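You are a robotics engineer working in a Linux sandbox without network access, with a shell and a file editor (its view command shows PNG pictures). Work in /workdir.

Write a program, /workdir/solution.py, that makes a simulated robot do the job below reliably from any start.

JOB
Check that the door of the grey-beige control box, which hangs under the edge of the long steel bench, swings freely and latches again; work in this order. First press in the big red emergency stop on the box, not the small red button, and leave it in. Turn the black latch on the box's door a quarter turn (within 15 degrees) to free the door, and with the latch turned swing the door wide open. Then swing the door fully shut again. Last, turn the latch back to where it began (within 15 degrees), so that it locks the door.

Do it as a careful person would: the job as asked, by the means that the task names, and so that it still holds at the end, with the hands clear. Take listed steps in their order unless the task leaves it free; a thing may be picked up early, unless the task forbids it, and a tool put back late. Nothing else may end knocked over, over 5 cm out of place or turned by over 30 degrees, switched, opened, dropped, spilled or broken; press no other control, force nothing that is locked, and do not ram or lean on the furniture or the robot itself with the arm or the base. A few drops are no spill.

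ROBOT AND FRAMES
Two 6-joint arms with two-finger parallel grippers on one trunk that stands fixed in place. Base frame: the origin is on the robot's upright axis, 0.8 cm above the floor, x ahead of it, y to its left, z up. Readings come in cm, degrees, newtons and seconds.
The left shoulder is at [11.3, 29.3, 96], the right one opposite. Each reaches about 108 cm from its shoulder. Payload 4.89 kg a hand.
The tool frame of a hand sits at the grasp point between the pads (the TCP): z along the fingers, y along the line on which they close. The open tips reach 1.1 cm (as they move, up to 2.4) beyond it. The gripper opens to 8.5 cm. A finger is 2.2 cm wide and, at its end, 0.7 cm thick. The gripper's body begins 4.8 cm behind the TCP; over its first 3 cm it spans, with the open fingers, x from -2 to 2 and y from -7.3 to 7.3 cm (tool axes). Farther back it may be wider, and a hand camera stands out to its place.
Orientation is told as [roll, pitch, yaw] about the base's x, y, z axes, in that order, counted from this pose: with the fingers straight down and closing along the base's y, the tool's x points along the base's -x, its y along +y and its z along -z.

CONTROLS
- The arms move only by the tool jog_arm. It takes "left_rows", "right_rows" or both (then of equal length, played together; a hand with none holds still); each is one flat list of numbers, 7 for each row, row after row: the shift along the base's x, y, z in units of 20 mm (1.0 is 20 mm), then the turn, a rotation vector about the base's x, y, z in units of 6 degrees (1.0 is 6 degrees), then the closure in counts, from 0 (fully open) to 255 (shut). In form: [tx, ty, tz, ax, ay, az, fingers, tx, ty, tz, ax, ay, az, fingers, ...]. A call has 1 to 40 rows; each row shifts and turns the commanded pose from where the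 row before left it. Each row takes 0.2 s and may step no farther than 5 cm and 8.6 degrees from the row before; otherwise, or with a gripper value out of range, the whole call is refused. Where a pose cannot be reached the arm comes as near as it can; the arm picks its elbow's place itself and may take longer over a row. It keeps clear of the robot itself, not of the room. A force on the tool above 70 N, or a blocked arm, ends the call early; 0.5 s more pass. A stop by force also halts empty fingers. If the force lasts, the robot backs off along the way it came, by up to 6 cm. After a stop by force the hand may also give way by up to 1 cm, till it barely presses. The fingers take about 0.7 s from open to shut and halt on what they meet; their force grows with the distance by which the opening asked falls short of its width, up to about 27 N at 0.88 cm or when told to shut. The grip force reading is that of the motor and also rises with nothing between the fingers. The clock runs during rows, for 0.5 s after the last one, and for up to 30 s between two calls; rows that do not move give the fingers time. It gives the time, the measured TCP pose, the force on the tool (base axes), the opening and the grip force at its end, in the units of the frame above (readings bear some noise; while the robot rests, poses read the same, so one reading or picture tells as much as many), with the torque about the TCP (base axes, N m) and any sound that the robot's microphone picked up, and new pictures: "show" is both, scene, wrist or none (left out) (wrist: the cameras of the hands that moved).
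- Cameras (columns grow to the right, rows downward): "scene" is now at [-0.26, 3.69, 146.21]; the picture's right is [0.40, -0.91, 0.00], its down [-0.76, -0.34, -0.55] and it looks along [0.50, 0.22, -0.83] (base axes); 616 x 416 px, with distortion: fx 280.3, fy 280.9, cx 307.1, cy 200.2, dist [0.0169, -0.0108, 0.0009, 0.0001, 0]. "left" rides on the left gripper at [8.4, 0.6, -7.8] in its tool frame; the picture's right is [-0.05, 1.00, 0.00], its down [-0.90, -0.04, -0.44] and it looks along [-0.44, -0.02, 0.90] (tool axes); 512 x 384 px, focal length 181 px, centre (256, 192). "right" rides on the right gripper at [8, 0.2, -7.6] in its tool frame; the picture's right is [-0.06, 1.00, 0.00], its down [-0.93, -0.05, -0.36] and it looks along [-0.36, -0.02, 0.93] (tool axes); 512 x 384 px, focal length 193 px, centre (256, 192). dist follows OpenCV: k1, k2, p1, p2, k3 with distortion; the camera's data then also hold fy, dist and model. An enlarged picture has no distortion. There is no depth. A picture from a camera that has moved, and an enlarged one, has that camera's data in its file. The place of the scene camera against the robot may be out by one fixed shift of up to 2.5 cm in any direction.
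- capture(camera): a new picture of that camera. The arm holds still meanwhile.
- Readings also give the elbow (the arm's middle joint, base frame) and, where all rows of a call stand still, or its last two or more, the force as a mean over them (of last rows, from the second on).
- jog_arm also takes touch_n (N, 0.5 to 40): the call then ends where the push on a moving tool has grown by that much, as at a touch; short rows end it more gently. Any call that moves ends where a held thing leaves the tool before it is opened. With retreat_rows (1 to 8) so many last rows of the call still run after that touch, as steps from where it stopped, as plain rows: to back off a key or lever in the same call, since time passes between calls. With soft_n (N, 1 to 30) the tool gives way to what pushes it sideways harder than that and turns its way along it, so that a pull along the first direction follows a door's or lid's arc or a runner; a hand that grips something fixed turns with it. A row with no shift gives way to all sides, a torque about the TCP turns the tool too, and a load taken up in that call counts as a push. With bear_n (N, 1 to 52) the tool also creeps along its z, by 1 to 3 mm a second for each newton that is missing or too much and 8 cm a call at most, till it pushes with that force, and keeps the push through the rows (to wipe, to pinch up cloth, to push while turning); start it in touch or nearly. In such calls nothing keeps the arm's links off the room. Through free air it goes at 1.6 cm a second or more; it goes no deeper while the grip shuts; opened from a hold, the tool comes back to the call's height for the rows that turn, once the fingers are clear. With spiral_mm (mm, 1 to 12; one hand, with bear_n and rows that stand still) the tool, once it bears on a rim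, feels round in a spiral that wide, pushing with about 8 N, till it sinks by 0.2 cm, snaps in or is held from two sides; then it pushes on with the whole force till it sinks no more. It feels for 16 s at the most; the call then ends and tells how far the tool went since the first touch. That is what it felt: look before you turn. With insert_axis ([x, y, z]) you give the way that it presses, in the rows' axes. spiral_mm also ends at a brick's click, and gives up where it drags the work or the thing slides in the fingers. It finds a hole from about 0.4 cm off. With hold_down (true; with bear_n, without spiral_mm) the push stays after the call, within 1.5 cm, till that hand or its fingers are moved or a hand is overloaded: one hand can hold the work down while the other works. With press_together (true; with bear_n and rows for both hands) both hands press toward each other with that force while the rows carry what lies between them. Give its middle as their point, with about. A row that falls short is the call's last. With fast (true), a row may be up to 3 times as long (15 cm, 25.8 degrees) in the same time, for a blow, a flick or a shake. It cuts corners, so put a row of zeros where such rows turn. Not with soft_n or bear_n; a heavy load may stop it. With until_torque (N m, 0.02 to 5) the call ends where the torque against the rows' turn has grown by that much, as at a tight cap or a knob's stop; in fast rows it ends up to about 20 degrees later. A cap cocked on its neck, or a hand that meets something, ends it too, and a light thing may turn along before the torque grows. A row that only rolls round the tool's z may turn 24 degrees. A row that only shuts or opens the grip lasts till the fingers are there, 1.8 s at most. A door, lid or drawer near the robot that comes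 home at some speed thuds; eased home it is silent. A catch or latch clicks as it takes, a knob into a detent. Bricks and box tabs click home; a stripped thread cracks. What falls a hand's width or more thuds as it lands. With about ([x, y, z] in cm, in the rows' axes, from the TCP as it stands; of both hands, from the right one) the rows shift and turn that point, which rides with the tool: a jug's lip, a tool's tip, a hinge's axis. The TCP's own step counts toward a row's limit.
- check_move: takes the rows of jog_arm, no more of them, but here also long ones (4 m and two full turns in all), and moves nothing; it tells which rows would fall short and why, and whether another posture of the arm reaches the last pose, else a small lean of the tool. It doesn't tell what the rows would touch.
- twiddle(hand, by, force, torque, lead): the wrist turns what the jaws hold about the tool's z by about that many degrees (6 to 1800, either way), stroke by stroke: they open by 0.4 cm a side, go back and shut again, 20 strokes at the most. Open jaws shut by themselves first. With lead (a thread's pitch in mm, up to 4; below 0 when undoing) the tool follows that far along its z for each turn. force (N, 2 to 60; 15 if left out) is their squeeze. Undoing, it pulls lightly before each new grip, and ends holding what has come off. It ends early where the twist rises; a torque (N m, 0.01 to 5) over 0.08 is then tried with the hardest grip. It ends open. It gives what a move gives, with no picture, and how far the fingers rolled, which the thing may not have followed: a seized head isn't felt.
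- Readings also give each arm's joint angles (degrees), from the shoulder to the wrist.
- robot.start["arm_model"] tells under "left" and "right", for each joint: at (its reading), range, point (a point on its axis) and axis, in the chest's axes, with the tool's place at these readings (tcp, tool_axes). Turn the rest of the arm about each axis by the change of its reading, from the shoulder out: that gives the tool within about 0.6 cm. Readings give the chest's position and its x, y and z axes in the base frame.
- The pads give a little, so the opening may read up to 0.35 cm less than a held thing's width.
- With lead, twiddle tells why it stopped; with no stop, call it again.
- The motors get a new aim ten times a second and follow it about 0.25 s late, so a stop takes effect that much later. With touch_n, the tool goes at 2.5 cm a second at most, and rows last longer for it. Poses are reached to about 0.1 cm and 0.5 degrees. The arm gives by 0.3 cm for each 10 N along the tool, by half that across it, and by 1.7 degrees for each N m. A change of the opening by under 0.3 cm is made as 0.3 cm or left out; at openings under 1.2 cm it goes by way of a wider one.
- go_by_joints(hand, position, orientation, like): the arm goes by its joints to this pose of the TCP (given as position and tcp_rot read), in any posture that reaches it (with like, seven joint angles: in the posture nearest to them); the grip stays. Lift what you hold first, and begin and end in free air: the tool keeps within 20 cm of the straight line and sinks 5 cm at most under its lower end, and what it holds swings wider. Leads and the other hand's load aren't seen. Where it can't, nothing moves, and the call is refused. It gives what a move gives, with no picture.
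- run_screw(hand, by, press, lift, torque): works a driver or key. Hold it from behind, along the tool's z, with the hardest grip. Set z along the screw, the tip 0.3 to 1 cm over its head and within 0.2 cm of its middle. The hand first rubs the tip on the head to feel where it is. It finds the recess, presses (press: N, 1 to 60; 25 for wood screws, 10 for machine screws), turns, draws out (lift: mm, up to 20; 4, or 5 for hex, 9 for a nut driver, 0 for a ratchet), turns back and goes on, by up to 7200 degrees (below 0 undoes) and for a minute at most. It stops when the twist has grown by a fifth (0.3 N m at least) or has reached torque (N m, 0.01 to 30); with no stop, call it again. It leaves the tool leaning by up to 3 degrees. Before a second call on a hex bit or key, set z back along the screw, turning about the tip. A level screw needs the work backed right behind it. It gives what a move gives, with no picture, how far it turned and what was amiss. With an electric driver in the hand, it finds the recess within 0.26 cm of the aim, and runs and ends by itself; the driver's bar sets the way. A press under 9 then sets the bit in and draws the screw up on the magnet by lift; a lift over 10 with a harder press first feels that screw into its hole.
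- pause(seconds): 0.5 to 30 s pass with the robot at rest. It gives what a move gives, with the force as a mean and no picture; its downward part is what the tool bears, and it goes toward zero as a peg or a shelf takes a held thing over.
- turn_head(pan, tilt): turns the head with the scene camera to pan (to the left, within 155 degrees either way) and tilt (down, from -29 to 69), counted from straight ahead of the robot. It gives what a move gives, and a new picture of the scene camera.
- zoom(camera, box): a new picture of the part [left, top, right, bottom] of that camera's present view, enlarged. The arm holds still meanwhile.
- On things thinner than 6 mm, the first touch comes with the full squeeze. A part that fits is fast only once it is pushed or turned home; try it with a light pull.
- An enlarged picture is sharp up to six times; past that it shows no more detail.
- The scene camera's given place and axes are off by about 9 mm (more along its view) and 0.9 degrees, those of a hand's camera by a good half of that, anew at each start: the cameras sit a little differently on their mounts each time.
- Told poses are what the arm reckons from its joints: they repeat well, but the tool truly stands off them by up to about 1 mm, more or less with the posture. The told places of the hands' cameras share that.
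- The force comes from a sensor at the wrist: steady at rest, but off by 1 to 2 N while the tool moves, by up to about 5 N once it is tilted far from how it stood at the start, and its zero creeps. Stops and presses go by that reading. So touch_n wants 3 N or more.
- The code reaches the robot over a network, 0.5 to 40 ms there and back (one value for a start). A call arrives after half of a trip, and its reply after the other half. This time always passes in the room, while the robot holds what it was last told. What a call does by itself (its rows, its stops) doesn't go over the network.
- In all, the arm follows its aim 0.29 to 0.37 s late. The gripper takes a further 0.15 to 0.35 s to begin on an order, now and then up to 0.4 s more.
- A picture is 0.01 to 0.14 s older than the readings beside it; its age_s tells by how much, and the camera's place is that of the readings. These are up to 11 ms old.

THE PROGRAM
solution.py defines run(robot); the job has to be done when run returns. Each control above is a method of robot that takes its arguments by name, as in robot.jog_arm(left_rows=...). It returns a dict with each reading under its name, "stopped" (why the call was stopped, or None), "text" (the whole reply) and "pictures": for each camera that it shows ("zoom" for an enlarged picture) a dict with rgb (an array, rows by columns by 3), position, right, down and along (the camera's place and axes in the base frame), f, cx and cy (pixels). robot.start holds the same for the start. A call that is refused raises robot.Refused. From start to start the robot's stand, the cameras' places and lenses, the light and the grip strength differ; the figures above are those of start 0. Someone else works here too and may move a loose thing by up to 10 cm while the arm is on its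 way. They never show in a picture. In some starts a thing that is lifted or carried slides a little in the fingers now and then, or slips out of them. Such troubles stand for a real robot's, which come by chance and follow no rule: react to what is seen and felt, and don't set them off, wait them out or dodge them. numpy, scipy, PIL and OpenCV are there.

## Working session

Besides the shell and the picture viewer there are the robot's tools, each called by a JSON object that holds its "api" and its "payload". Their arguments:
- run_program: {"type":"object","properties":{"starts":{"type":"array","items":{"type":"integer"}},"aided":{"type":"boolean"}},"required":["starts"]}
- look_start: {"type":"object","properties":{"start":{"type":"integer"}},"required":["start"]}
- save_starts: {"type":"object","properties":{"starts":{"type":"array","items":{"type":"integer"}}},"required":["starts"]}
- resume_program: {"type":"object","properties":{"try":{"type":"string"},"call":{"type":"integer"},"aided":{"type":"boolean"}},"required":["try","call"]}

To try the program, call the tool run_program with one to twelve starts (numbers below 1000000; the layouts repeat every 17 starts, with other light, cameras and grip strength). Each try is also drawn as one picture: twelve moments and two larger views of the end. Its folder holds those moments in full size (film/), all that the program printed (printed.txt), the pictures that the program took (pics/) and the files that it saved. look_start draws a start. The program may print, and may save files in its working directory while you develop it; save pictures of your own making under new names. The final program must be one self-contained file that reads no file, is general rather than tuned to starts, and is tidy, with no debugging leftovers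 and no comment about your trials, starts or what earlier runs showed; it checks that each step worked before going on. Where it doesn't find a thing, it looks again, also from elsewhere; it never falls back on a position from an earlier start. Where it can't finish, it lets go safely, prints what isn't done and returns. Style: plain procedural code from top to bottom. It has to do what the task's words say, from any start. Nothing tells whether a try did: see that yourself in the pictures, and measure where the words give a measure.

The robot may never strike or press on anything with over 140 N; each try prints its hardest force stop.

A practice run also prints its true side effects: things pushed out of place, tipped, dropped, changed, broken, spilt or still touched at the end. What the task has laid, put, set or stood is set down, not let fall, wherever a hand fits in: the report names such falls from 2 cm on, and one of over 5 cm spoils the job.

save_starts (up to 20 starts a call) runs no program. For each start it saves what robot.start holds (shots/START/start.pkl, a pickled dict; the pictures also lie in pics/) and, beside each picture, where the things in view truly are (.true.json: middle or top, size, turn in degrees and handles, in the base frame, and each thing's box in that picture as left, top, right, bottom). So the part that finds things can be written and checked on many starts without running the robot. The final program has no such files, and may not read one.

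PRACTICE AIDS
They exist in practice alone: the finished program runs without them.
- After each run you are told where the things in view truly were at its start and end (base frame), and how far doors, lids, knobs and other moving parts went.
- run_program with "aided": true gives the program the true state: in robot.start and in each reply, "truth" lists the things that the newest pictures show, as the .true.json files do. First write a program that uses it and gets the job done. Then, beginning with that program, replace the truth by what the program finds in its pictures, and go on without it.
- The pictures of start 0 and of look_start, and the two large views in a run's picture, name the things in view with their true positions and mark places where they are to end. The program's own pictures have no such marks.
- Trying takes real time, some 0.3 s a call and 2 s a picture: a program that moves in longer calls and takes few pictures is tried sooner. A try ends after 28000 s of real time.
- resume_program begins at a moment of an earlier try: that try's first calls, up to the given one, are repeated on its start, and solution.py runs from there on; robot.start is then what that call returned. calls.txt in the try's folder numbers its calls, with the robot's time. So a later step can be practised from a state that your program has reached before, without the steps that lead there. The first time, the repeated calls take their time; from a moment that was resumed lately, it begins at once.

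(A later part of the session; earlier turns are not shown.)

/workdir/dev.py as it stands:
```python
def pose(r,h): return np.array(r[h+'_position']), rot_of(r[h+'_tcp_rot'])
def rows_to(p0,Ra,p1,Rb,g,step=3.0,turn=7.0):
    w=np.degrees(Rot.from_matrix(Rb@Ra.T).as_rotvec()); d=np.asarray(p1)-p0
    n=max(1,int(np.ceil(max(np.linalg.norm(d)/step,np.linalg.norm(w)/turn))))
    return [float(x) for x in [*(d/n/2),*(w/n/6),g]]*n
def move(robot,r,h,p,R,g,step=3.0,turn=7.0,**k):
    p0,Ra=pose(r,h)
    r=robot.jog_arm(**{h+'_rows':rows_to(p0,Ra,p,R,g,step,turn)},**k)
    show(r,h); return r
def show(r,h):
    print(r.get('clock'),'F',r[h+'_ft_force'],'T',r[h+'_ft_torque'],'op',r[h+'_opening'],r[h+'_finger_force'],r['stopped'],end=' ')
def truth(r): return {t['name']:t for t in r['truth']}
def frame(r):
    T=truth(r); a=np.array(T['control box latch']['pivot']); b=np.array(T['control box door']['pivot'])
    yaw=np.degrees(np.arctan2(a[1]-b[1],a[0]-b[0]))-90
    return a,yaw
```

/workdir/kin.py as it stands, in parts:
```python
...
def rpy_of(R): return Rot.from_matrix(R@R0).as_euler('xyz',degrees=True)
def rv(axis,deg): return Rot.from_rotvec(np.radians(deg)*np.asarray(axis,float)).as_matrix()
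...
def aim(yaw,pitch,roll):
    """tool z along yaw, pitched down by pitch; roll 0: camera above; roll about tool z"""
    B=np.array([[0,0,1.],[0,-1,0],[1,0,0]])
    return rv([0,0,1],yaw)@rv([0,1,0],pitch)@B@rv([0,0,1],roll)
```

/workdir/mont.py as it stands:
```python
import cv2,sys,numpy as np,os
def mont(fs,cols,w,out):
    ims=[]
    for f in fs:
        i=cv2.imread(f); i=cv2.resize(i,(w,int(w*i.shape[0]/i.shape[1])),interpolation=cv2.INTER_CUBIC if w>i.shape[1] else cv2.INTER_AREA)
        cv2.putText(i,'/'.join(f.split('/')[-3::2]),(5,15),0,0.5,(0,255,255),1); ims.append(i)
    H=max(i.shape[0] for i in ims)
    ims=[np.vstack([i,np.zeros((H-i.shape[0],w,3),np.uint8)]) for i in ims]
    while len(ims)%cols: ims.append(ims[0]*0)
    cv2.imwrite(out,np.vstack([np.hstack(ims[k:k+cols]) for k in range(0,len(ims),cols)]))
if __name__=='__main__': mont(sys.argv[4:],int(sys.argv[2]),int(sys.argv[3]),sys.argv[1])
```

```bash
cd /workdir; cat > main.py <<'EOF'
UP=np.array([0,0,1.]); SHUT=255; AJAR=160
def jog(arm,rows,**k):
    h=arm['hand']; r=arm['robot'].jog_arm(**{h+'_rows':[float(v) for row in rows for v in row]},**k); return note(arm,r)
def note(arm,r):
    h=arm['hand']; arm['p'],arm['R']=pose(r,h); arm['F']=np.array(r[h+'_ft_force']); arm['T']=np.array(r[h+'_ft_torque']); arm['open']=r[h+'_opening']; arm['r']=r
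    return r
def rows(a,b,g,step,turn):
    w=np.degrees(Rot.from_matrix(b[1]@a[1].T).as_rotvec()); d=b[0]-a[0]
    n=max(1,int(np.ceil(max(np.linalg.norm(d)/step,np.linalg.norm(w)/turn))))
    return [[*(d/n/2),*(w/n/6),g]]*n
def still(g,n=2): return [[0,0,0,0,0,0,g]]*n
def proj(c,P):
    d=np.asarray(P)-c['position']; z=d@c['along']
    return np.stack([c['cx']+c['f']*(d@c['right'])/z,c['cy']+c['f']*(d@c['down'])/z],-1)
def zoom_on(robot,cam,pic,P):
    uv=proj(pic,P); H,Wd=pic['rgb'].shape[:2]; size=np.array([Wd,H])
    half=size/2*np.clip((np.ptp(uv,axis=0)/size).max(),1/6,0.95)
    c=np.clip((uv.min(0)+uv.max(0))/2,half,size-half)
    return robot.zoom(camera=cam,box=[int(v) for v in (*(c-half),*(c+half))])['pictures']['zoom']
def run(robot):
    s=robot.start; T=truth(s)
    e=T['line control box emergency stop']; 
    O,yaw=frame(s); B=rv(UP,yaw)
    W=lambda *p:O+B@np.array(p,float)
    r=s
    for stage in (0,1):
        rr={}
        for h,side in(('left',1),('right',-1)):
            p,R=pose(r,h); goal=np.array([p[0],p[1],100]) if stage==0 else np.array([40,52*side,100])
            rr[h+'_rows']=[float(v) for v in [*((goal-p)/2/20),0,0,0,SHUT]*20]
        r=robot.jog_arm(**rr); print('park',r['stopped'],r['left_position'],r['right_position'])
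    pic=robot.turn_head(pan=s['head pan, tilt'][0],tilt=47)['pictures']['scene']
    zoom_on(robot,'scene',pic,[W(0,y,z) for y in(-20,12) for z in (-26,24)])
    h='left' if W(-32,-4,0)[1]>0 else 'right'; side=1 if h=='left' else -1
    arm={'robot':robot,'hand':h}
    def st(n):
        r=arm['r'];T=truth(r)
        print(n,r['clock'],np.round((arm['p']-O)@B,2),'F',np.round((arm['F']-F0)@B,1),'T',np.round((arm['T']-T0)@B,2),arm['open'],[T.get(n,{}).get('now') for n in('line control box emergency stop','control box latch','control box door')],r.get('heard') or '',r['stopped'] or '',np.round((np.array(T['control box latch']['handles'][0])-arm['p'])@arm['R'],2) if 'control box latch' in T and 1<arm['open']<2 else '')
    F0=T0=np.zeros(3)
    def go(p,R,g=SHUT,**k):
        r=jog(arm,rows((arm['p'],arm['R']),(W(*p),B@R),g,2.5,6)+still(g),**{'touch_n':14,**k}); st('go'); return r
    def look(p,R,g=SHUT,pts=[(0,y,z) for y in(-16,7) for z in (-19,16)]):
        r=go(p,R,g,show='wrist')
        zoom_on(robot,h,r['pictures'][h],[W(*p) for p in pts])
    note(arm,robot.go_by_joints(hand=h,position=[44,40*side,98],orientation=[float(v) for v in rpy_of(aim(0,50,90))],like=[-20,10,0,120,-10,-70,-90*side])); st('flip'); print(arm['r'][h+'_joint angles'])
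    go((-29,-8,36),aim(0,40,90))
    look((-27,-8,2),aim(0,0,90))
    look((-22,-6,-4),aim(0,0,0))
    look((-22,-8,4),aim(0,0,170))
    R=aim(0,-12,100); E=np.array((-4.1,-6.3,10.7)); z=R[:,2]
    go(E-18*z,R); go(E-3.6*z,R); F0=arm['F'];T0=arm['T']
    clicked=False
    for i in range(14):
        r=jog(arm,[[*(B[:,0]*0.075),0,0,0,SHUT]]*(8 if i==0 else 2)+still(SHUT)); st('press')
        clicked|='click' in str(r.get('heard')); f=-(arm['F']-F0)@B[:,0]
        if f>(8 if clicked else 50): break
    go(E-8*z,R)
    near=[(0,y,z) for y in(-14,6) for z in (-6,14)]
    look((-11,-1,0),aim(0,0,90),AJAR,near)
    go((-12,-4,0),aim(0,0,174),AJAR)
    look((-11,-1,2),aim(0,0,174),AJAR,[(0,y,z) for y in(-14,6) for z in (-6,6)])
    R=aim(0,0,174)
    go((-6.2,0,0),R); F0=arm['F'];T0=arm['T']
    jog(arm,[[*(B[:,0]*0.04),0,0,0,SHUT]]*25,touch_n=4); st('touch')
    go((-6.2,0,0),R); jog(arm,still(AJAR,1))
    D=3.85
    go((-D,0,0),R,AJAR); F0=arm['F'];T0=arm['T']
    jog(arm,still(SHUT,3)); st('grip')
    cur=(W(-D,0,0),B@R)
    def guide(poses,step=0.7,**k):
        nonlocal cur
        rr=[]
        for p,R in poses:
            nx=(W(*p),B@R); rr+=rows(cur,nx,SHUT,step,4); cur=nx
        jog(arm,rr+still(SHUT),**k); st('guide')
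    def door(a):
        H=np.array([0,-12.7,0]); R=aim(a*.15,0,90)
        nc=2.3+0.3*min(a/45,1); e=0.85-0.2*min(a/45,1)
        return H+rv(UP,a)@(np.array([-nc,0,0])-H)-(2.4-e)*R[:,2],R
    guide([door(0)],until_torque=1.2)
    for a,b in ((0,10),(10,30),(30,50),(50,70),(70,94),(94,70),(70,50),(50,30),(30,6)):
        guide([door(x) for x in np.linspace(a,b,abs(b-a)//2+1)[1:]])
        if b==94: robot.capture(camera=h)
    guide([door(0)],0.1)
    for i in range(1,6):
        guide([((-D+.15*i,0,0),aim(0,0,90))])
        if -(arm['F']-F0)@B[:,0]>10: break
    guide([((-D+.15*i,0,0),R)],until_torque=1.2)
    jog(arm,still(AJAR,2)); st('release')
    go((-8,0,0),R,AJAR)
    look((-11,-1,2),aim(0,0,174),AJAR,[(0,y,z) for y in(-14,6) for z in (-6,6)])
    look((-22,-8,2),aim(0,0,90),AJAR)
EOF
cat kin.py dev.py main.py > solution.py
```

```text
(no output)
```

{"api": "run_program", "payload": {"starts": [6,9,14,16], "aided": true}}

```text
start 6: the program ran to its end; ended at 154 s after 53 calls; force stops 0; side effects: none; picture: runs/008_start6/film.png
truly, at the start (base frame, cm): line control box emergency stop middle [71.6, -60.9, 62.8], slid to 0.0 (shut 0.0, open 0.9); control box latch middle [78.0, -58.5, 52.0], turned to 0.0 degrees (shut 0.0, open 90.0); control box door middle [75.6, -62.4, 45.7], turned to 0.0 degrees (shut 0.0, open 100.0); carton blank middle [46.9, -82.3, 80.1], turned -137.0 degrees; carton blank middle [46.2, -82.8, 80.3], turned -137.0 degrees; carton blank middle [60.4, -74.9, 80.4], turned 142.0 degrees; carton blank middle [60.6, -74.7, 80.3], turned 139.0 degrees; carton blank middle [60.8, -74.5, 80.1], turned 136.0 degrees; carton blank middle [61.0, -74.3, 79.9], turned 134.0 degrees; carton blank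 middle [54.5, -88.7, 80.1], turned 136.0 degrees; drive shaft middle [37.9, -85.9, 59.7], turned to 0.0 degrees (shut 0.0, open 360.0); carton blank middle [37.6, -99.6, 79.9], turned 154.0 degrees; carton blank middle [37.7, -100.1, 79.8], turned 153.0 degrees; cardboard pad middle [78.6, -62.3, 80.0], turned 129.0 degrees; line drive button middle [76.4, -59.7, 62.5], slid to -0.0 (shut 0.0, open 0.4)
truly, at the end (base frame, cm): line control box emergency stop middle [72.2, -61.6, 62.8], slid to 0.9 (shut 0.0, open 0.9); control box latch middle [78.0, -58.5, 52.0], turned to 6.6 degrees (shut 0.0, open 90.0); control box door middle [75.6, -62.4, 45.7], turned to 0.0 degrees (shut 0.0, open 100.0); line drive button middle [76.4, -59.7, 62.5], slid to -0.0 (shut 0.0, open 0.4); cardboard pad middle [78.6, -62.3, 80.0], turned 129.0 degrees; carton blank middle [61.0, -74.3, 79.9], turned 134.0 degrees; carton blank middle [60.8, -74.5, 80.1], turned 136.0 degrees; carton blank middle [60.6, -74.7, 80.3], turned 139.0 degrees; carton blank middle [60.4, -74.9, 80.4], turned 142.0 degrees; drive shaft middle [37.9, -85.9, 59.7], turned to 0.0 degrees (shut 0.0, open 360.0)
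truly, parts that move: line control box emergency stop slides from 0 (shut) to 9 (open) mm: 0 at the start, 0 to 9 on the way, 9 at the end; control box latch turns from 0 (shut) to 90 (open) degrees: 0 at the start, 0 to 89.8 on the way, 6.6 at the end; control box door turns from 0 (shut) to 100 (open) degrees: 0 at the start, 0 to 96.1 on the way, 0 at the end; drive shaft turns from 0 (shut) to 360 (open) degrees: 0 at the start, 0 to 0 on the way, 0 at the end; line drive button slides from 0 (shut) to 4 (open) mm: -0 at the start, -0 to -0 on the way, -0 at the end; line control box isolator switch turns from 0 (shut) to 90 (open) degrees: 90 at the start, 90 to 90 on the way, 90 at the end
 15 (right hand): the force on the tool changed by as much as was asked; the commanded pose now lies on the row's line, as far along as the tool got 
go 90.5 [-6.17  0.04 -0.02] F [ 0.7 -1.4  0.5] T [0.02 0.09 0.17] 0.0 [0.9, 0.0, -0.0]   
go 93.9 [-3.85 -0.02 -0.01] F [ 0.6  0.6 -0.6] T [-0.   -0.06 -0.07] 3.19 [0.9, 0.0, -0.0]   
grip 95.7 [-3.86  0.    0.  ] F [-0.1  0.8  0.4] T [ 0.02 -0.01  0.05] 1.28 [0.9, 5.7, 0.0]   [-0.  -0.   1.8]
guide 101.0 [-3.86  0.04 -0.03] F [-0.4 -0.5  1. ] T [0.25 0.07 0.28] 1.32 [0.9, 89.2, -0.0]   [ 0.03 -0.03  1.79]
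guide 103.0 [-6.13 -0.57 -0.04] F [0.8 2.1 0.6] T [0.09 0.06 0.32] 1.28 [0.9, 89.6, 10.4]   [-0.01 -0.05  1.85]
guide 106.1 [-10.24  -2.94   0.  ] F [0.4 3.3 0.9] T [0.07 0.18 0.4 ] 1.28 [0.9, 89.7, 31.3]   [ 0.12 -0.01  1.93]
guide 109.1 [-13.3   -6.7   -0.02] F [-2.3  4.2  0.8] T [0.11 0.2  0.29] 1.28 [0.9, 89.7, 52.5]   [ 0.13 -0.03  2.03]
guide 112.1 [-1.501e+01 -1.108e+01 -1.000e-02] F [-9.   3.6  1. ] T [0.18 0.22 0.32] 1.32 [0.9, 89.7, 72.4]   [ 0.18 -0.02  2.32]
guide 115.6 [-15.02 -16.68   0.  ] F [-18.3  -1.8   1.1] T [0.26 0.01 0.17] 1.32 [0.9, 89.7, 96.1]   [ 0.1  -0.02  2.71]
guide 119.0 [-15.14 -11.27  -0.02] F [-13.   -0.9   0.8] T [0.17 0.1  0.03] 1.28 [0.9, 89.7, 73.4]   [ 0.18 -0.03  2.4 ]
guide 122.1 [-1.356e+01 -6.760e+00 -1.000e-02] F [-9.   0.9  1.4] T [ 0.1   0.24 -0.09] 1.28 [0.9, 89.7, 53.1]   [ 0.2  -0.02  2.15]
guide 125.1 [-10.54  -3.07  -0.02] F [-6.5  3.   1.1] T [ 0.07  0.24 -0.15] 1.28 [0.9, 89.7, 32.3]   [ 0.07 -0.03  2.03]
guide 128.6 [-5.42 -0.31 -0.02] F [-3.9  0.3  0.2] T [-0.02  0.07 -0.19] 1.28 [0.9, 89.7, 6.7]   [-0.03 -0.02  1.97]
guide 132.6 [-3.93  0.01 -0.01] F [-4.6 -0.1  0.2] T [ 0.02 -0.   -0.21] 1.28 [0.9, 89.7, -0.0]   [-0.01 -0.02  1.87]
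guide 133.8 [-3.93  0.01 -0.02] F [-8.3 -1.6  1.4] T [-0.01 -0.01 -0.17] 1.28 [0.9, 89.7, -0.0]   [-0.01 -0.03  1.87]
guide 135.1 [-3.92  0.   -0.02] F [-11.   -0.6   1.1] T [ 0.09 -0.1   0.15] 1.28 [0.9, 89.8, -0.0]   [-0.01 -0.03  1.86]
guide 140.3 [-3.91  0.   -0.04] F [-11.9  -0.8   1.1] T [-0.25  0.04  0.13] 1.32 [0.9, 6.7, -0.0]   [-0.05 -0.01  1.85]
release 142.2 [-3.92  0.01 -0.04] F [-1.  -1.   0.6] T [0.01 0.07 0.15] 3.17 [0.9, 6.6, 0.0]   
go 144.8 [-7.58  0.02  0.08] F [ 0.  -0.9  0.2] T [0.05 0.02 0.12] 3.17 [0.9, 6.6, 0.0]   
go 147.5 [-11.03  -1.03   2.03] F [ 0.4 -0.8  0.5] T [0.04 0.06 0.12] 3.17 [0.9, 6.6, 0.0]   
go 153.8 [-21.95  -7.95   1.98] F [ 0.2 -0.5  0.2] T [0.03 0.04 0.07] 3.17 [0.9, 6.6, 0.0]

start 9: the program ran to its end; ended at 155 s after 52 calls; force stops 0; side effects: none; picture: runs/008_start9/film.png
truly, at the start (base frame, cm): line control box emergency stop middle [71.1, 26.9, 64.0], slid to 0.0 (shut 0.0, open 0.9); control box latch middle [72.5, 33.6, 53.2], turned to 0.0 degrees (shut 0.0, open 90.0); control box door middle [74.5, 29.4, 47.0], turned to 0.0 degrees (shut 0.0, open 100.0); carton blank middle [76.8, 9.9, 81.7], turned -160.0 degrees; carton blank middle [76.7, 10.2, 81.5], turned -163.0 degrees; carton blank middle [76.7, 10.5, 81.3], turned -166.0 degrees; carton blank middle [76.6, 10.8, 81.1], turned -169.0 degrees; carton blank middle [76.5, -6.1, 81.3], turned -73.0 degrees; carton blank middle [76.7, -6.9, 81.6], turned -72.0 degrees; tape measure middle [68.0, 65.3, 82.8], turned 153.0 degrees; cardboard pad middle [76.1, 32.0, 81.2], turned -173.0 degrees; drive shaft middle [73.9, -15.0, 61.0], turned to 0.0 degrees (shut 0.0, open 360.0); line drive button middle [72.7, 31.6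, 63.7], slid to -0.0 (shut 0.0, open 0.4); carton blank middle [84.8, -21.0, 81.2], turned -161.0 degrees; carton blank middle [85.3, -21.2, 81.1], turned -161.0 degrees
truly, at the end (base frame, cm): line control box emergency stop middle [72.0, 27.0, 64.0], slid to 0.9 (shut 0.0, open 0.9); control box latch middle [72.5, 33.6, 53.2], turned to 6.7 degrees (shut 0.0, open 90.0); control box door middle [74.5, 29.4, 47.0], turned to 0.0 degrees (shut 0.0, open 100.0); line drive button middle [72.7, 31.6, 63.7], slid to -0.0 (shut 0.0, open 0.4); cardboard pad middle [76.1, 32.0, 81.2], turned -173.0 degrees; carton blank middle [76.6, 10.8, 81.1], turned -169.0 degrees; carton blank middle [76.7, 10.5, 81.3], turned -166.0 degrees; carton blank middle [76.7, 10.2, 81.5], turned -163.0 degrees; carton blank middle [76.8, 9.9, 81.7], turned -160.0 degrees; inner plug middle [73.7, -47.6, 82.0], turned -171.0 degrees; drive shaft middle [73.9, -15.0, 61.0], turned to 0.0 degrees (shut 0.0, open 360.0)
truly, parts that move: line control box emergency stop slides from 0 (shut) to 9 (open) mm: 0 at the start, 0 to 9 on the way, 9 at the end; control box latch turns from 0 (shut) to 90 (open) degrees: 0 at the start, 0 to 90 on the way, 6.7 at the end; control box door turns from 0 (shut) to 100 (open) degrees: 0 at the start, 0 to 97 on the way, 0 at the end; drive shaft turns from 0 (shut) to 360 (open) degrees: 0 at the start, 0 to 0 on the way, 0 at the end; line drive button slides from 0 (shut) to 4 (open) mm: -0 at the start, -0 to -0 on the way, -0 at the end; line control box isolator switch turns from 0 (shut) to 90 (open) degrees: 90 at the start, 90 to 90 on the way, 90 at the end
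 on the tool changed by as much as was asked; the commanded pose now lies on the row's line, as far along as the tool got 
go 91.6 [-6.13  0.03  0.04] F [0.9 0.3 0.3] T [ 0.02  0.05 -0.04] 0.0 [0.9, 0.0, -0.0]   
go 95.0 [-3.81  0.05  0.01] F [0.5 0.7 0.6] T [-0.01  0.09 -0.11] 3.18 [0.9, 0.0, -0.0]   
grip 96.9 [-3.82  0.02  0.01] F [-0.2  0.3 -0.2] T [-0.02  0.04 -0.02] 1.33 [0.9, 6.2, 0.0]   [0.01 0.01 1.81]
guide 102.1 [-3.83  0.02  0.  ] F [-0.  -0.1  0.5] T [ 0.16 -0.23  0.07] 1.33 [0.9, 89.5, 0.1]   [-0.01 -0.    1.82]
guide 104.2 [-5.92 -0.49  0.  ] F [3.3 1.7 0.1] T [0.   0.03 0.61] 1.29 [0.9, 89.9, 9.7]   [ 0.11 -0.    1.83]
guide 107.2 [-1.012e+01 -2.830e+00 -1.000e-02] F [0.  4.3 0.3] T [ 0.05 -0.04  0.56] 1.29 [0.9, 89.9, 30.9]   [ 0.09 -0.01  1.83]
guide 110.2 [-13.29  -6.52   0.03] F [-4.3  6.1  2.2] T [ 0.01 -0.02  0.4 ] 1.33 [0.9, 89.9, 52.1]   [0.2  0.03 2.05]
guide 113.3 [-1.503e+01 -1.089e+01  1.000e-02] F [-12.6   5.1   3.9] T [ 0.02 -0.18  0.64] 1.33 [0.9, 89.9, 72.0]   [0.26 0.01 2.28]
guide 116.7 [-15.08 -16.76   0.  ] F [-23.   -3.2   5.1] T [-0.09 -0.03  0.35] 1.33 [0.9, 90.0, 97.0]   [0.11 0.   2.75]
guide 120.2 [-15.23 -11.19   0.  ] F [-17.7  -1.4   4.6] T [-0.   -0.28 -0.16] 1.29 [0.9, 90.0, 73.6]   [ 0.22 -0.    2.44]
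guide 123.2 [-1.366e+01 -6.690e+00 -1.000e-02] F [-14.3   2.4   4.3] T [-0.03 -0.11 -0.09] 1.29 [0.9, 89.9, 53.3]   [ 0.3  -0.01  2.26]
guide 126.3 [-10.5   -2.91   0.  ] F [-9.   5.   2.5] T [-0.   -0.09 -0.25] 1.29 [0.9, 89.9, 31.9]   [0.17 0.   2.09]
guide 129.7 [-5.41 -0.25 -0.01] F [-5.5  3.8  0.8] T [-0.   -0.09 -0.28] 1.29 [0.9, 89.9, 6.7]   [ 0.06 -0.01  1.95]
guide 133.8 [-3.99  0.03 -0.01] F [-4.1  4.2  0. ] T [ 0.   -0.22 -0.31] 1.29 [0.9, 89.9, 0.4]   [-0.03 -0.01  1.89]
guide 135.0 [-3.91  0.05 -0.02] F [-7.1  1.9  1.6] T [-0.01 -0.12  0.43] 1.29 [0.9, 89.9, -0.0]   [ 0.01 -0.02  1.9 ]
guide 136.3 [-3.9   0.04 -0.02] F [-10.5   4.1   2.8] T [-0.   -0.11 -0.27] 1.29 [0.9, 90.0, -0.0]   [ 0.   -0.02  1.89]
guide 141.5 [-3.89  0.02 -0.02] F [-10.    0.1   1.4] T [-0.18 -0.36  0.27] 1.33 [0.9, 6.7, -0.0]   [-0.01  0.01  1.89]
release 143.4 [-3.89  0.02 -0.01] F [-0.3 -1.1  0. ] T [ 0.01 -0.    0.18] 3.15 [0.9, 6.7, 0.0]   
go 146.1 [-7.6  -0.07  0.04] F [ 0.3 -0.5 -0.6] T [ 0.02 -0.08  0.08] 3.15 [0.9, 6.7, 0.0]   
go 148.7 [-10.98  -0.95   1.96] F [ 0.9 -0.7 -0.1] T [0.01 0.01 0.1 ] 3.15 [0.9, 6.7, 0.0]   
go 155.1 [-21.92  -7.94   2.01] F [ 0.7 -0.1 -0.8] T [ 0.01 -0.11  0.04] 3.15 [0.9, 6.7, 0.0]

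start 14: the program ran to its end; ended at 162 s after 53 calls; force stops 0; side effects: none; picture: runs/008_start14/film.png
truly, at the start (base frame, cm): line control box emergency stop middle [71.2, -4.8, 62.2], slid to 0.0 (shut 0.0, open 0.9); control box latch middle [73.0, 1.7, 51.4], turned to 0.0 degrees (shut 0.0, open 90.0); control box door middle [74.7, -2.5, 45.2], turned to 0.0 degrees (shut 0.0, open 100.0); snapped rubber band middle [63.1, 15.7, 79.4]; carton blank middle [73.6, -37.4, 79.5], turned -83.0 degrees; carton blank middle [73.7, -38.3, 79.8], turned -83.0 degrees; carton blank middle [75.7, -22.1, 79.9], turned -164.0 degrees; carton blank middle [75.7, -21.9, 79.7], turned -167.0 degrees; carton blank middle [75.6, -21.6, 79.5], turned -170.0 degrees; carton blank middle [75.6, -21.3, 79.3], turned -173.0 degrees; snapped rubber band middle [76.8, 15.0, 79.3]; tape measure middle [69.0, 33.2, 80.9], turned 146.0 degrees; card scrap middle [64.4, 40.5, 79.2], turned 6.0 degrees; carton blank middle [89.0, -35.0, 79.3], turned -134.0 degrees; carton blank middle [89.4, -35.2, 79.5], turned -139.0 degrees; carton blank middle [81.7, -53.5, 79.4], turned -164.0 degrees
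truly, at the end (base frame, cm): line control box emergency stop middle [72.1, -4.8, 62.2], slid to 0.9 (shut 0.0, open 0.9); control box latch middle [73.0, 1.7, 51.4], turned to 6.4 degrees (shut 0.0, open 90.0); control box door middle [74.7, -2.5, 45.2], turned to 0.0 degrees (shut 0.0, open 100.0); line drive button middle [73.0, -0.2, 61.9], slid to -0.0 (shut 0.0, open 0.4); card scrap middle [64.4, 40.5, 79.2], turned 6.0 degrees; snapped rubber band middle [63.1, 15.7, 79.4]; cardboard pad middle [76.4, -0.1, 79.4], turned -177.0 degrees; carton blank middle [75.6, -21.3, 79.3], turned -173.0 degrees; carton blank middle [75.6, -21.6, 79.5], turned -170.0 degrees; carton blank middle [75.7, -21.9, 79.7], turned -167.0 degrees; carton blank middle [75.7, -22.1, 79.9], turned -164.0 degrees; tape measure middle [69.0, 33.2, 80.9], turned 146.0 degrees; snapped rubber band middle [76.8, 15.0, 79.3]; drive shaft middle [71.2, -46.8, 59.1], turned to 0.0 degrees (shut 0.0, open 360.0); carton blank middle [73.6, -37.4, 79.5], turned -83.0 degrees
truly, parts that move: line control box emergency stop slides from 0 (shut) to 9 (open) mm: 0 at the start, 0 to 9 on the way, 9 at the end; control box latch turns from 0 (shut) to 90 (open) degrees: 0 at the start, 0 to 90 on the way, 6.4 at the end; control box door turns from 0 (shut) to 100 (open) degrees: 0 at the start, 0 to 96.1 on the way, 0 at the end; line drive button slides from 0 (shut) to 4 (open) mm: -0 at the start, -0 to -0 on the way, -0 at the end; drive shaft turns from 0 (shut) to 360 (open) degrees: 0 at the start, 0 to 0 on the way, 0 at the end
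l got 
go 97.6 [-6.19  0.   -0.04] F [ 0.5 -0.1 -0.6] T [ 0.02 -0.09 -0.01] 0.0 [0.9, 0.0, -0.0]   
go 101.0 [-3.87  0.01  0.05] F [-0.7 -0.9 -0.9] T [-0.01 -0.13  0.11] 3.19 [0.9, 0.0, -0.0]   
grip 102.9 [-3.87  0.05  0.05] F [-0.5  1.9  2. ] T [-0.12  0.44 -0.03] 1.29 [0.9, 6.1, 0.0]   [ 0.05 -0.04  1.87]
guide 108.1 [-3.88  0.08  0.01] F [-1.4  2.3  1.2] T [-0.07 -0.12 -0.15] 1.29 [0.9, 89.5, 0.1]   [0.08 0.01 1.88]
guide 110.2 [-6.04 -0.49  0.01] F [5.4 3.9 0.4] T [0.04 0.08 0.59] 1.29 [0.9, 89.6, 9.9]   [0.08 0.01 1.9 ]
guide 113.2 [-1.026e+01 -2.890e+00 -1.000e-02] F [1.8 6.3 1.1] T [0.04 0.17 0.59] 1.29 [0.9, 89.6, 31.3]   [ 0.17 -0.    1.99]
guide 116.3 [-1.323e+01 -6.530e+00  1.000e-02] F [-0.5  4.3  0.7] T [0.02 0.1  0.64] 1.29 [0.9, 89.7, 51.8]   [0.19 0.01 2.06]
guide 119.3 [-1.493e+01 -1.086e+01  1.000e-02] F [-9.5  6.9  4. ] T [0.02 0.04 0.45] 1.33 [0.9, 89.7, 71.7]   [0.13 0.01 2.26]
guide 122.8 [-15.02 -16.57   0.  ] F [-19.9  -0.9   6.8] T [ 0.05 -0.07  0.19] 1.33 [0.9, 89.7, 96.1]   [0.08 0.   2.7 ]
guide 126.3 [-1.523e+01 -1.121e+01  1.000e-02] F [-16.1  -1.6   7.1] T [ 0.05 -0.08 -0.57] 1.29 [0.9, 89.8, 73.7]   [0.24 0.01 2.5 ]
guide 129.3 [-1.374e+01 -6.790e+00 -1.000e-02] F [-13.2   1.9   5.1] T [ 0.05 -0.01 -0.52] 1.29 [0.9, 89.8, 53.9]   [ 0.27 -0.01  2.34]
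guide 132.3 [-10.67  -2.95   0.  ] F [-10.3   5.3   4.1] T [ 0.03  0.05 -0.5 ] 1.29 [0.9, 89.9, 32.6]   [0.25 0.01 2.18]
guide 135.8 [-5.57 -0.16  0.01] F [-6.6  6.3  1.9] T [ 0.05 -0.07 -0.4 ] 1.29 [0.9, 90.0, 7.2]   [0.16 0.01 2.04]
guide 139.8 [-4.12  0.17  0.01] F [-5.1  6.3  1.1] T [ 0.05  0.08 -0.58] 1.29 [0.9, 90.0, 0.7]   [0.14 0.01 2.02]
guide 141.1 [-3.95  0.17  0.03] F [-5.1  6.9  0.8] T [ 0.08 -0.   -0.51] 1.29 [0.9, 90.0, 0.1]   [0.15 0.03 1.95]
guide 142.3 [-3.92  0.16  0.03] F [-9.   5.2  1.8] T [ 0.1 -0.1 -0.4] 1.29 [0.9, 90.0, -0.0]   [0.14 0.03 1.92]
guide 143.6 [-3.92  0.16  0.03] F [-13.8   0.9   4.4] T [ 0.08 -0.31  0.1 ] 1.29 [0.9, 90.0, -0.0]   [0.15 0.03 1.91]
guide 148.8 [-3.91  0.07  0.1 ] F [-14.8   0.4   8.4] T [-0.18 -0.27 -0.09] 1.29 [0.9, 6.4, -0.0]   [ 0.12 -0.05  1.91]
release 150.7 [-3.92  0.07  0.09] F [ 0.3  0.5 -0.1] T [ 0.    0.   -0.08] 3.15 [0.9, 6.4, 0.0]   
go 153.4 [-7.47  0.   -0.09] F [ 0.9  0.2 -0.5] T [ 0.02 -0.07 -0.02] 3.15 [0.9, 6.4, 0.0]   
go 156.1 [-10.96  -1.01   1.97] F [ 0.7  0.5 -0.5] T [ 0.03 -0.07 -0.07] 3.15 [0.9, 6.4, 0.0]   
go 162.4 [-22.08  -7.97   1.95] F [0.7 0.2 0.4] T [ 0.02  0.08 -0.04] 3.15 [0.9, 6.4, 0.0]

start 16: the program ran to its end; ended at 168 s after 53 calls; force stops 0; side effects: none; picture: runs/008_start16/film.png
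truly, at the start (base frame, cm): line control box emergency stop middle [79.4, 0.8, 62.6], slid to 0.0 (shut 0.0, open 0.9); control box latch middle [81.7, 7.2, 51.8], turned to 0.0 degrees (shut 0.0, open 90.0); control box door middle [83.1, 2.8, 45.5], turned to 0.0 degrees (shut 0.0, open 100.0); carton blank middle [79.5, -31.9, 79.9], turned -88.0 degrees; carton blank middle [79.5, -32.8, 80.2], turned -87.0 degrees; carton blank middle [82.7, -16.8, 80.3], turned -168.0 degrees; carton blank middle [82.7, -16.5, 80.1], turned -171.0 degrees; carton blank middle [82.6, -16.2, 79.9], turned -174.0 degrees; carton blank middle [82.6, -15.9, 79.7], turned -177.0 degrees; carton blank middle [90.8, -29.3, 79.8], turned -165.0 degrees; carton blank middle [91.0, -29.8, 80.0], turned -170.0 degrees; tape measure middle [84.7, 35.3, 81.3], turned -113.0 degrees; carton blank middle [87.7, -48.3, 79.7], turned -170.0 degrees; carton blank middle [88.1, -48.6, 79.6], turned -170.0 degrees; drive shaft middle [76.4, -41.1, 59.5], turned to 0.0 degrees (shut 0.0, open 360.0); cardboard pad middle [85.0, 5.1, 79.8], turned 179.0 degrees
truly, at the end (base frame, cm): line control box emergency stop middle [80.3, 0.8, 62.6], slid to 0.9 (shut 0.0, open 0.9); control box latch middle [81.7, 7.2, 51.8], turned to 6.9 degrees (shut 0.0, open 90.0); control box door middle [83.1, 2.8, 45.5], turned to 0.0 degrees (shut 0.0, open 100.0); line drive button middle [81.6, 5.2, 62.3], slid to -0.0 (shut 0.0, open 0.4); cardboard pad middle [85.0, 5.1, 79.8], turned 179.0 degrees; carton blank middle [82.6, -15.9, 79.7], turned -177.0 degrees; carton blank middle [82.6, -16.2, 79.9], turned -174.0 degrees; carton blank middle [82.7, -16.5, 80.1], turned -171.0 degrees; carton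 blank middle [82.7, -16.8, 80.3], turned -168.0 degrees; drive shaft middle [76.4, -41.1, 59.5], turned to 0.0 degrees (shut 0.0, open 360.0)
truly, parts that move: line control box emergency stop slides from 0 (shut) to 9 (open) mm: 0 at the start, 0 to 9 on the way, 9 at the end; control box latch turns from 0 (shut) to 90 (open) degrees: 0 at the start, 0 to 90 on the way, 6.9 at the end; control box door turns from 0 (shut) to 100 (open) degrees: 0 at the start, 0 to 96.9 on the way, 0 at the end; drive shaft turns from 0 (shut) to 360 (open) degrees: 0 at the start, 0 to 0 on the way, 0 at the end; line drive button slides from 0 (shut) to 4 (open) mm: -0 at the start, -0 to -0 on the way, -0 at the end
 far along as the tool got 
go 101.6 [-6.21 -0.01 -0.04] F [-0.2 -0.1  0.3] T [ 0.03  0.04 -0.01] 0.0 [0.9, 0.0, -0.0]   
go 105.3 [-3.87  0.02  0.1 ] F [-0.3  0.4 -0.2] T [ 0.01 -0.04 -0.08] 3.2 [0.9, 0.0, -0.0]   
grip 107.2 [-3.88 -0.02  0.11] F [-0.2 -1.7 -0.6] T [-0.03 -0.11 -0.18] 1.28 [0.9, 6.3, 0.0]   [0.11 0.09 1.88]
guide 112.5 [-3.87  0.05  0.01] F [-4.6  2.5  2.2] T [ 0.24 -0.12  0.41] 1.32 [0.9, 89.6, 0.0]   [0.   0.01 1.87]
guide 114.6 [-5.99 -0.48 -0.01] F [3.3 3.  0.5] T [0.24 0.11 0.43] 1.28 [0.9, 89.8, 9.5]   [ 0.09 -0.01  1.9 ]
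guide 117.7 [-1.017e+01 -2.790e+00 -1.000e-02] F [0.6 6.4 1.7] T [ 0.14 -0.02  0.62] 1.28 [0.9, 89.9, 30.5]   [ 0.2  -0.01  2.02]
guide 120.8 [-13.22  -6.47   0.  ] F [-1.6  5.4  0.9] T [0.09 0.15 0.5 ] 1.28 [0.9, 89.9, 51.4]   [ 0.21 -0.    2.06]
guide 123.9 [-1.503e+01 -1.098e+01  1.000e-02] F [-12.6   5.    6.1] T [0.08 0.04 0.53] 1.32 [0.9, 90.0, 72.1]   [0.2  0.02 2.39]
guide 127.4 [-15.08 -16.81   0.  ] F [-19.7  -2.6   2.7] T [0.08 0.05 0.3 ] 1.32 [0.9, 90.0, 96.9]   [0.09 0.   2.82]
guide 130.9 [-15.28 -11.31   0.  ] F [-18.9  -0.4   5.5] T [ 0.09 -0.04 -0.13] 1.28 [0.9, 90.0, 73.9]   [0.24 0.01 2.53]
guide 134.0 [-13.7   -6.81  -0.02] F [-12.7   3.9   3.9] T [ 0.06 -0.13 -0.39] 1.28 [0.9, 90.0, 53.6]   [ 0.24 -0.01  2.25]
guide 137.1 [-10.58  -2.98   0.02] F [-8.7  5.   2.5] T [ 0.05  0.02 -0.25] 1.28 [0.9, 90.0, 32.2]   [0.17 0.02 2.14]
guide 140.6 [-5.43 -0.28 -0.01] F [-3.9  2.8  2.7] T [ 0.05  0.   -0.27] 1.28 [0.9, 90.0, 6.7]   [ 0.02 -0.01  1.94]
guide 144.7 [-4.1   0.01  0.  ] F [-4.   2.9  0.3] T [ 0.04  0.05 -0.44] 1.28 [0.9, 90.0, 0.8]   [ 0.04 -0.    1.9 ]
guide 146.0 [-3.93  0.04 -0.01] F [-4.   1.8  0. ] T [ 0.04  0.   -0.3 ] 1.28 [0.9, 90.0, 0.0]   [-0.04 -0.01  1.93]
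guide 147.3 [-3.92  0.04 -0.01] F [-9.   3.7  3.6] T [ 0.07 -0.01 -0.18] 1.28 [0.9, 90.0, -0.0]   [-0.04 -0.01  1.92]
guide 148.6 [-3.91  0.03 -0.01] F [-10.2   3.2   1.7] T [ 0.05 -0.03 -0.22] 1.28 [0.9, 90.0, -0.0]   [-0.04 -0.01  1.91]
guide 153.9 [-3.91 -0.05  0.05] F [-12.6   2.9   6. ] T [-0.18  0.4  -0.03] 1.32 [0.9, 7.0, -0.0]   [0.04 0.1  1.91]
release 155.8 [-3.9  -0.05  0.05] F [-0.2 -0.4  1.1] T [-0.    0.18  0.05] 3.16 [0.9, 6.9, 0.0]   
go 158.6 [-7.52  0.02  0.05] F [0.8 0.4 0.3] T [ 0.03  0.05 -0.06] 3.16 [0.9, 6.9, 0.0]   
go 161.3 [-11.01  -0.97   1.93] F [ 0.4 -0.5 -1. ] T [ 0.01 -0.11  0.07] 3.16 [0.9, 6.9, 0.0]   
go 167.6 [-22.06  -7.94   2.07] F [0.1 0.4 0.2] T [ 0.01  0.04 -0.04] 3.16 [0.9, 6.9, 0.0]
```

```bash
cd /workdir; for s in 6 14; do grep -E "^(park|flip|\[|press|touch)" runs/008_start$s/printed.txt | cut -c1-110; done; grep -h -E "^touch" runs/008_start{9,16}/printed.txt | cut -c1-110; python3 mont.py v/a.png 4 460 $(for s in 6 9 14 16; do ls runs/008_start$s/pics/*scene.png | tail -1;  ls runs/008_start$s/pics/*zoom.png | head -1; done) $(ls runs/008_start14/pics/*zoom.png | tail -7) $(ls runs/008_start9/pics/*zoom.png | tail -1)
```

```text
park None [56.08, -1.44, 99.92] [43.42, -67.04, 99.87]
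park None [40.13, 51.95, 99.89] [40.04, -52.11, 100.07]
flip 14.4 [-36.7  -14.45  46.01] F [-1.4  2.4 -0.6] T [-0.23 -0.15 -0.3 ] 0.0 [0.0, 0.0, 0.0]   
[-31.6, -13.7, 0.0, 126.1, -31.9, -70.2, 65.0]
press 59.8 [-6.48 -6.41  9.95] F [-1.7  0.2  0.5] T [ 0.    0.05 -0.02] 0.0 [0.01, 0.0, 0.0]   
press 61.2 [-6.34 -6.4   9.96] F [-4.9  0.2  1. ] T [ 0.   -0.01 -0.06] 0.0 [0.13, 0.0, 0.0]   
press 62.6 [-5.84 -6.39  9.96] F [ 0.1 -0.2  0.1] T [-0.01  0.01  0.03] 0.0 [0.9, 0.0, 0.0] click  
press 64.1 [-5.58 -6.41  9.96] F [-1.5 -0.2  0.4] T [ 0.01  0.   -0.05] 0.0 [0.9, 0.0, 0.0]   
press 65.5 [-5.54 -6.41  9.96] F [-7.7 -0.3  2. ] T [ 0.01 -0.06 -0.08] 0.0 [0.9, 0.0, 0.0]   
press 66.9 [-5.53 -6.41  9.95] F [-16.2  -0.2   4.3] T [ 0.01 -0.12 -0.17] 0.0 [0.9, 0.0, 0.0]   
touch 89.1 [-5.3  -0.07  0.  ] F [ 0.2  0.4 -0.3] T [-0.   -0.02 -0.04] 0.0 [0.9, 0.0, -0.0]  stopped in row 1
park None [61.24, 20.87, 100.02] [68.38, -35.14, 99.91]
park None [39.97, 52.06, 99.97] [40.0, -51.9, 99.91]
flip 14.6 [-32.07 -39.89  46.59] F [-0.8 -0.1  0.2] T [0.   0.   0.02] 0.0 [0.0, 0.0, 0.0]   
[-31.9, -13.7, 0.0, 126.1, -32.1, -69.8, 64.5]
press 67.9 [-6.53 -6.27  9.95] F [-0.6  0.2 -0.4] T [-0.01 -0.03 -0.03] 0.0 [0.0, 0.0, 0.0]   
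press 69.3 [-6.35 -6.27  9.93] F [-5.9  0.   0.3] T [ 0.   -0.15 -0.11] 0.0 [0.12, 0.0, 0.0]   
press 70.8 [-5.85 -6.28  9.94] F [-0.4 -0.1 -0.6] T [-0.   -0.06  0.01] 0.0 [0.9, 0.0, 0.0] click  
press 72.2 [-5.6  -6.27  9.96] F [-0.7  0.9 -1. ] T [-0.   -0.19 -0.04] 0.0 [0.9, 0.0, 0.0]   
press 73.7 [-5.56 -6.27  9.96] F [-9.  -0.6  1.4] T [-0.06 -0.2  -0.09] 0.0 [0.9, 0.0, 0.0]   
touch 96.2 [-5.22 -0.11  0.07] F [-0.9 -0.7 -0.7] T [-0.   -0.09  0.1 ] 0.0 [0.9, 0.0, -0.0]  stopped in row 1
touch 90.2 [-5.33  0.06 -0.01] F [-0.7  0.4  0.1] T [-0.01  0.03 -0.06] 0.0 [0.9, 0.0, -0.0]  stopped in row 1
touch 100.2 [-5.32  0.06 -0.04] F [-0.4  0.4 -0.9] T [ 0.01 -0.14 -0.09] 0.0 [0.9, 0.0, -0.0]  stopped in row 
```

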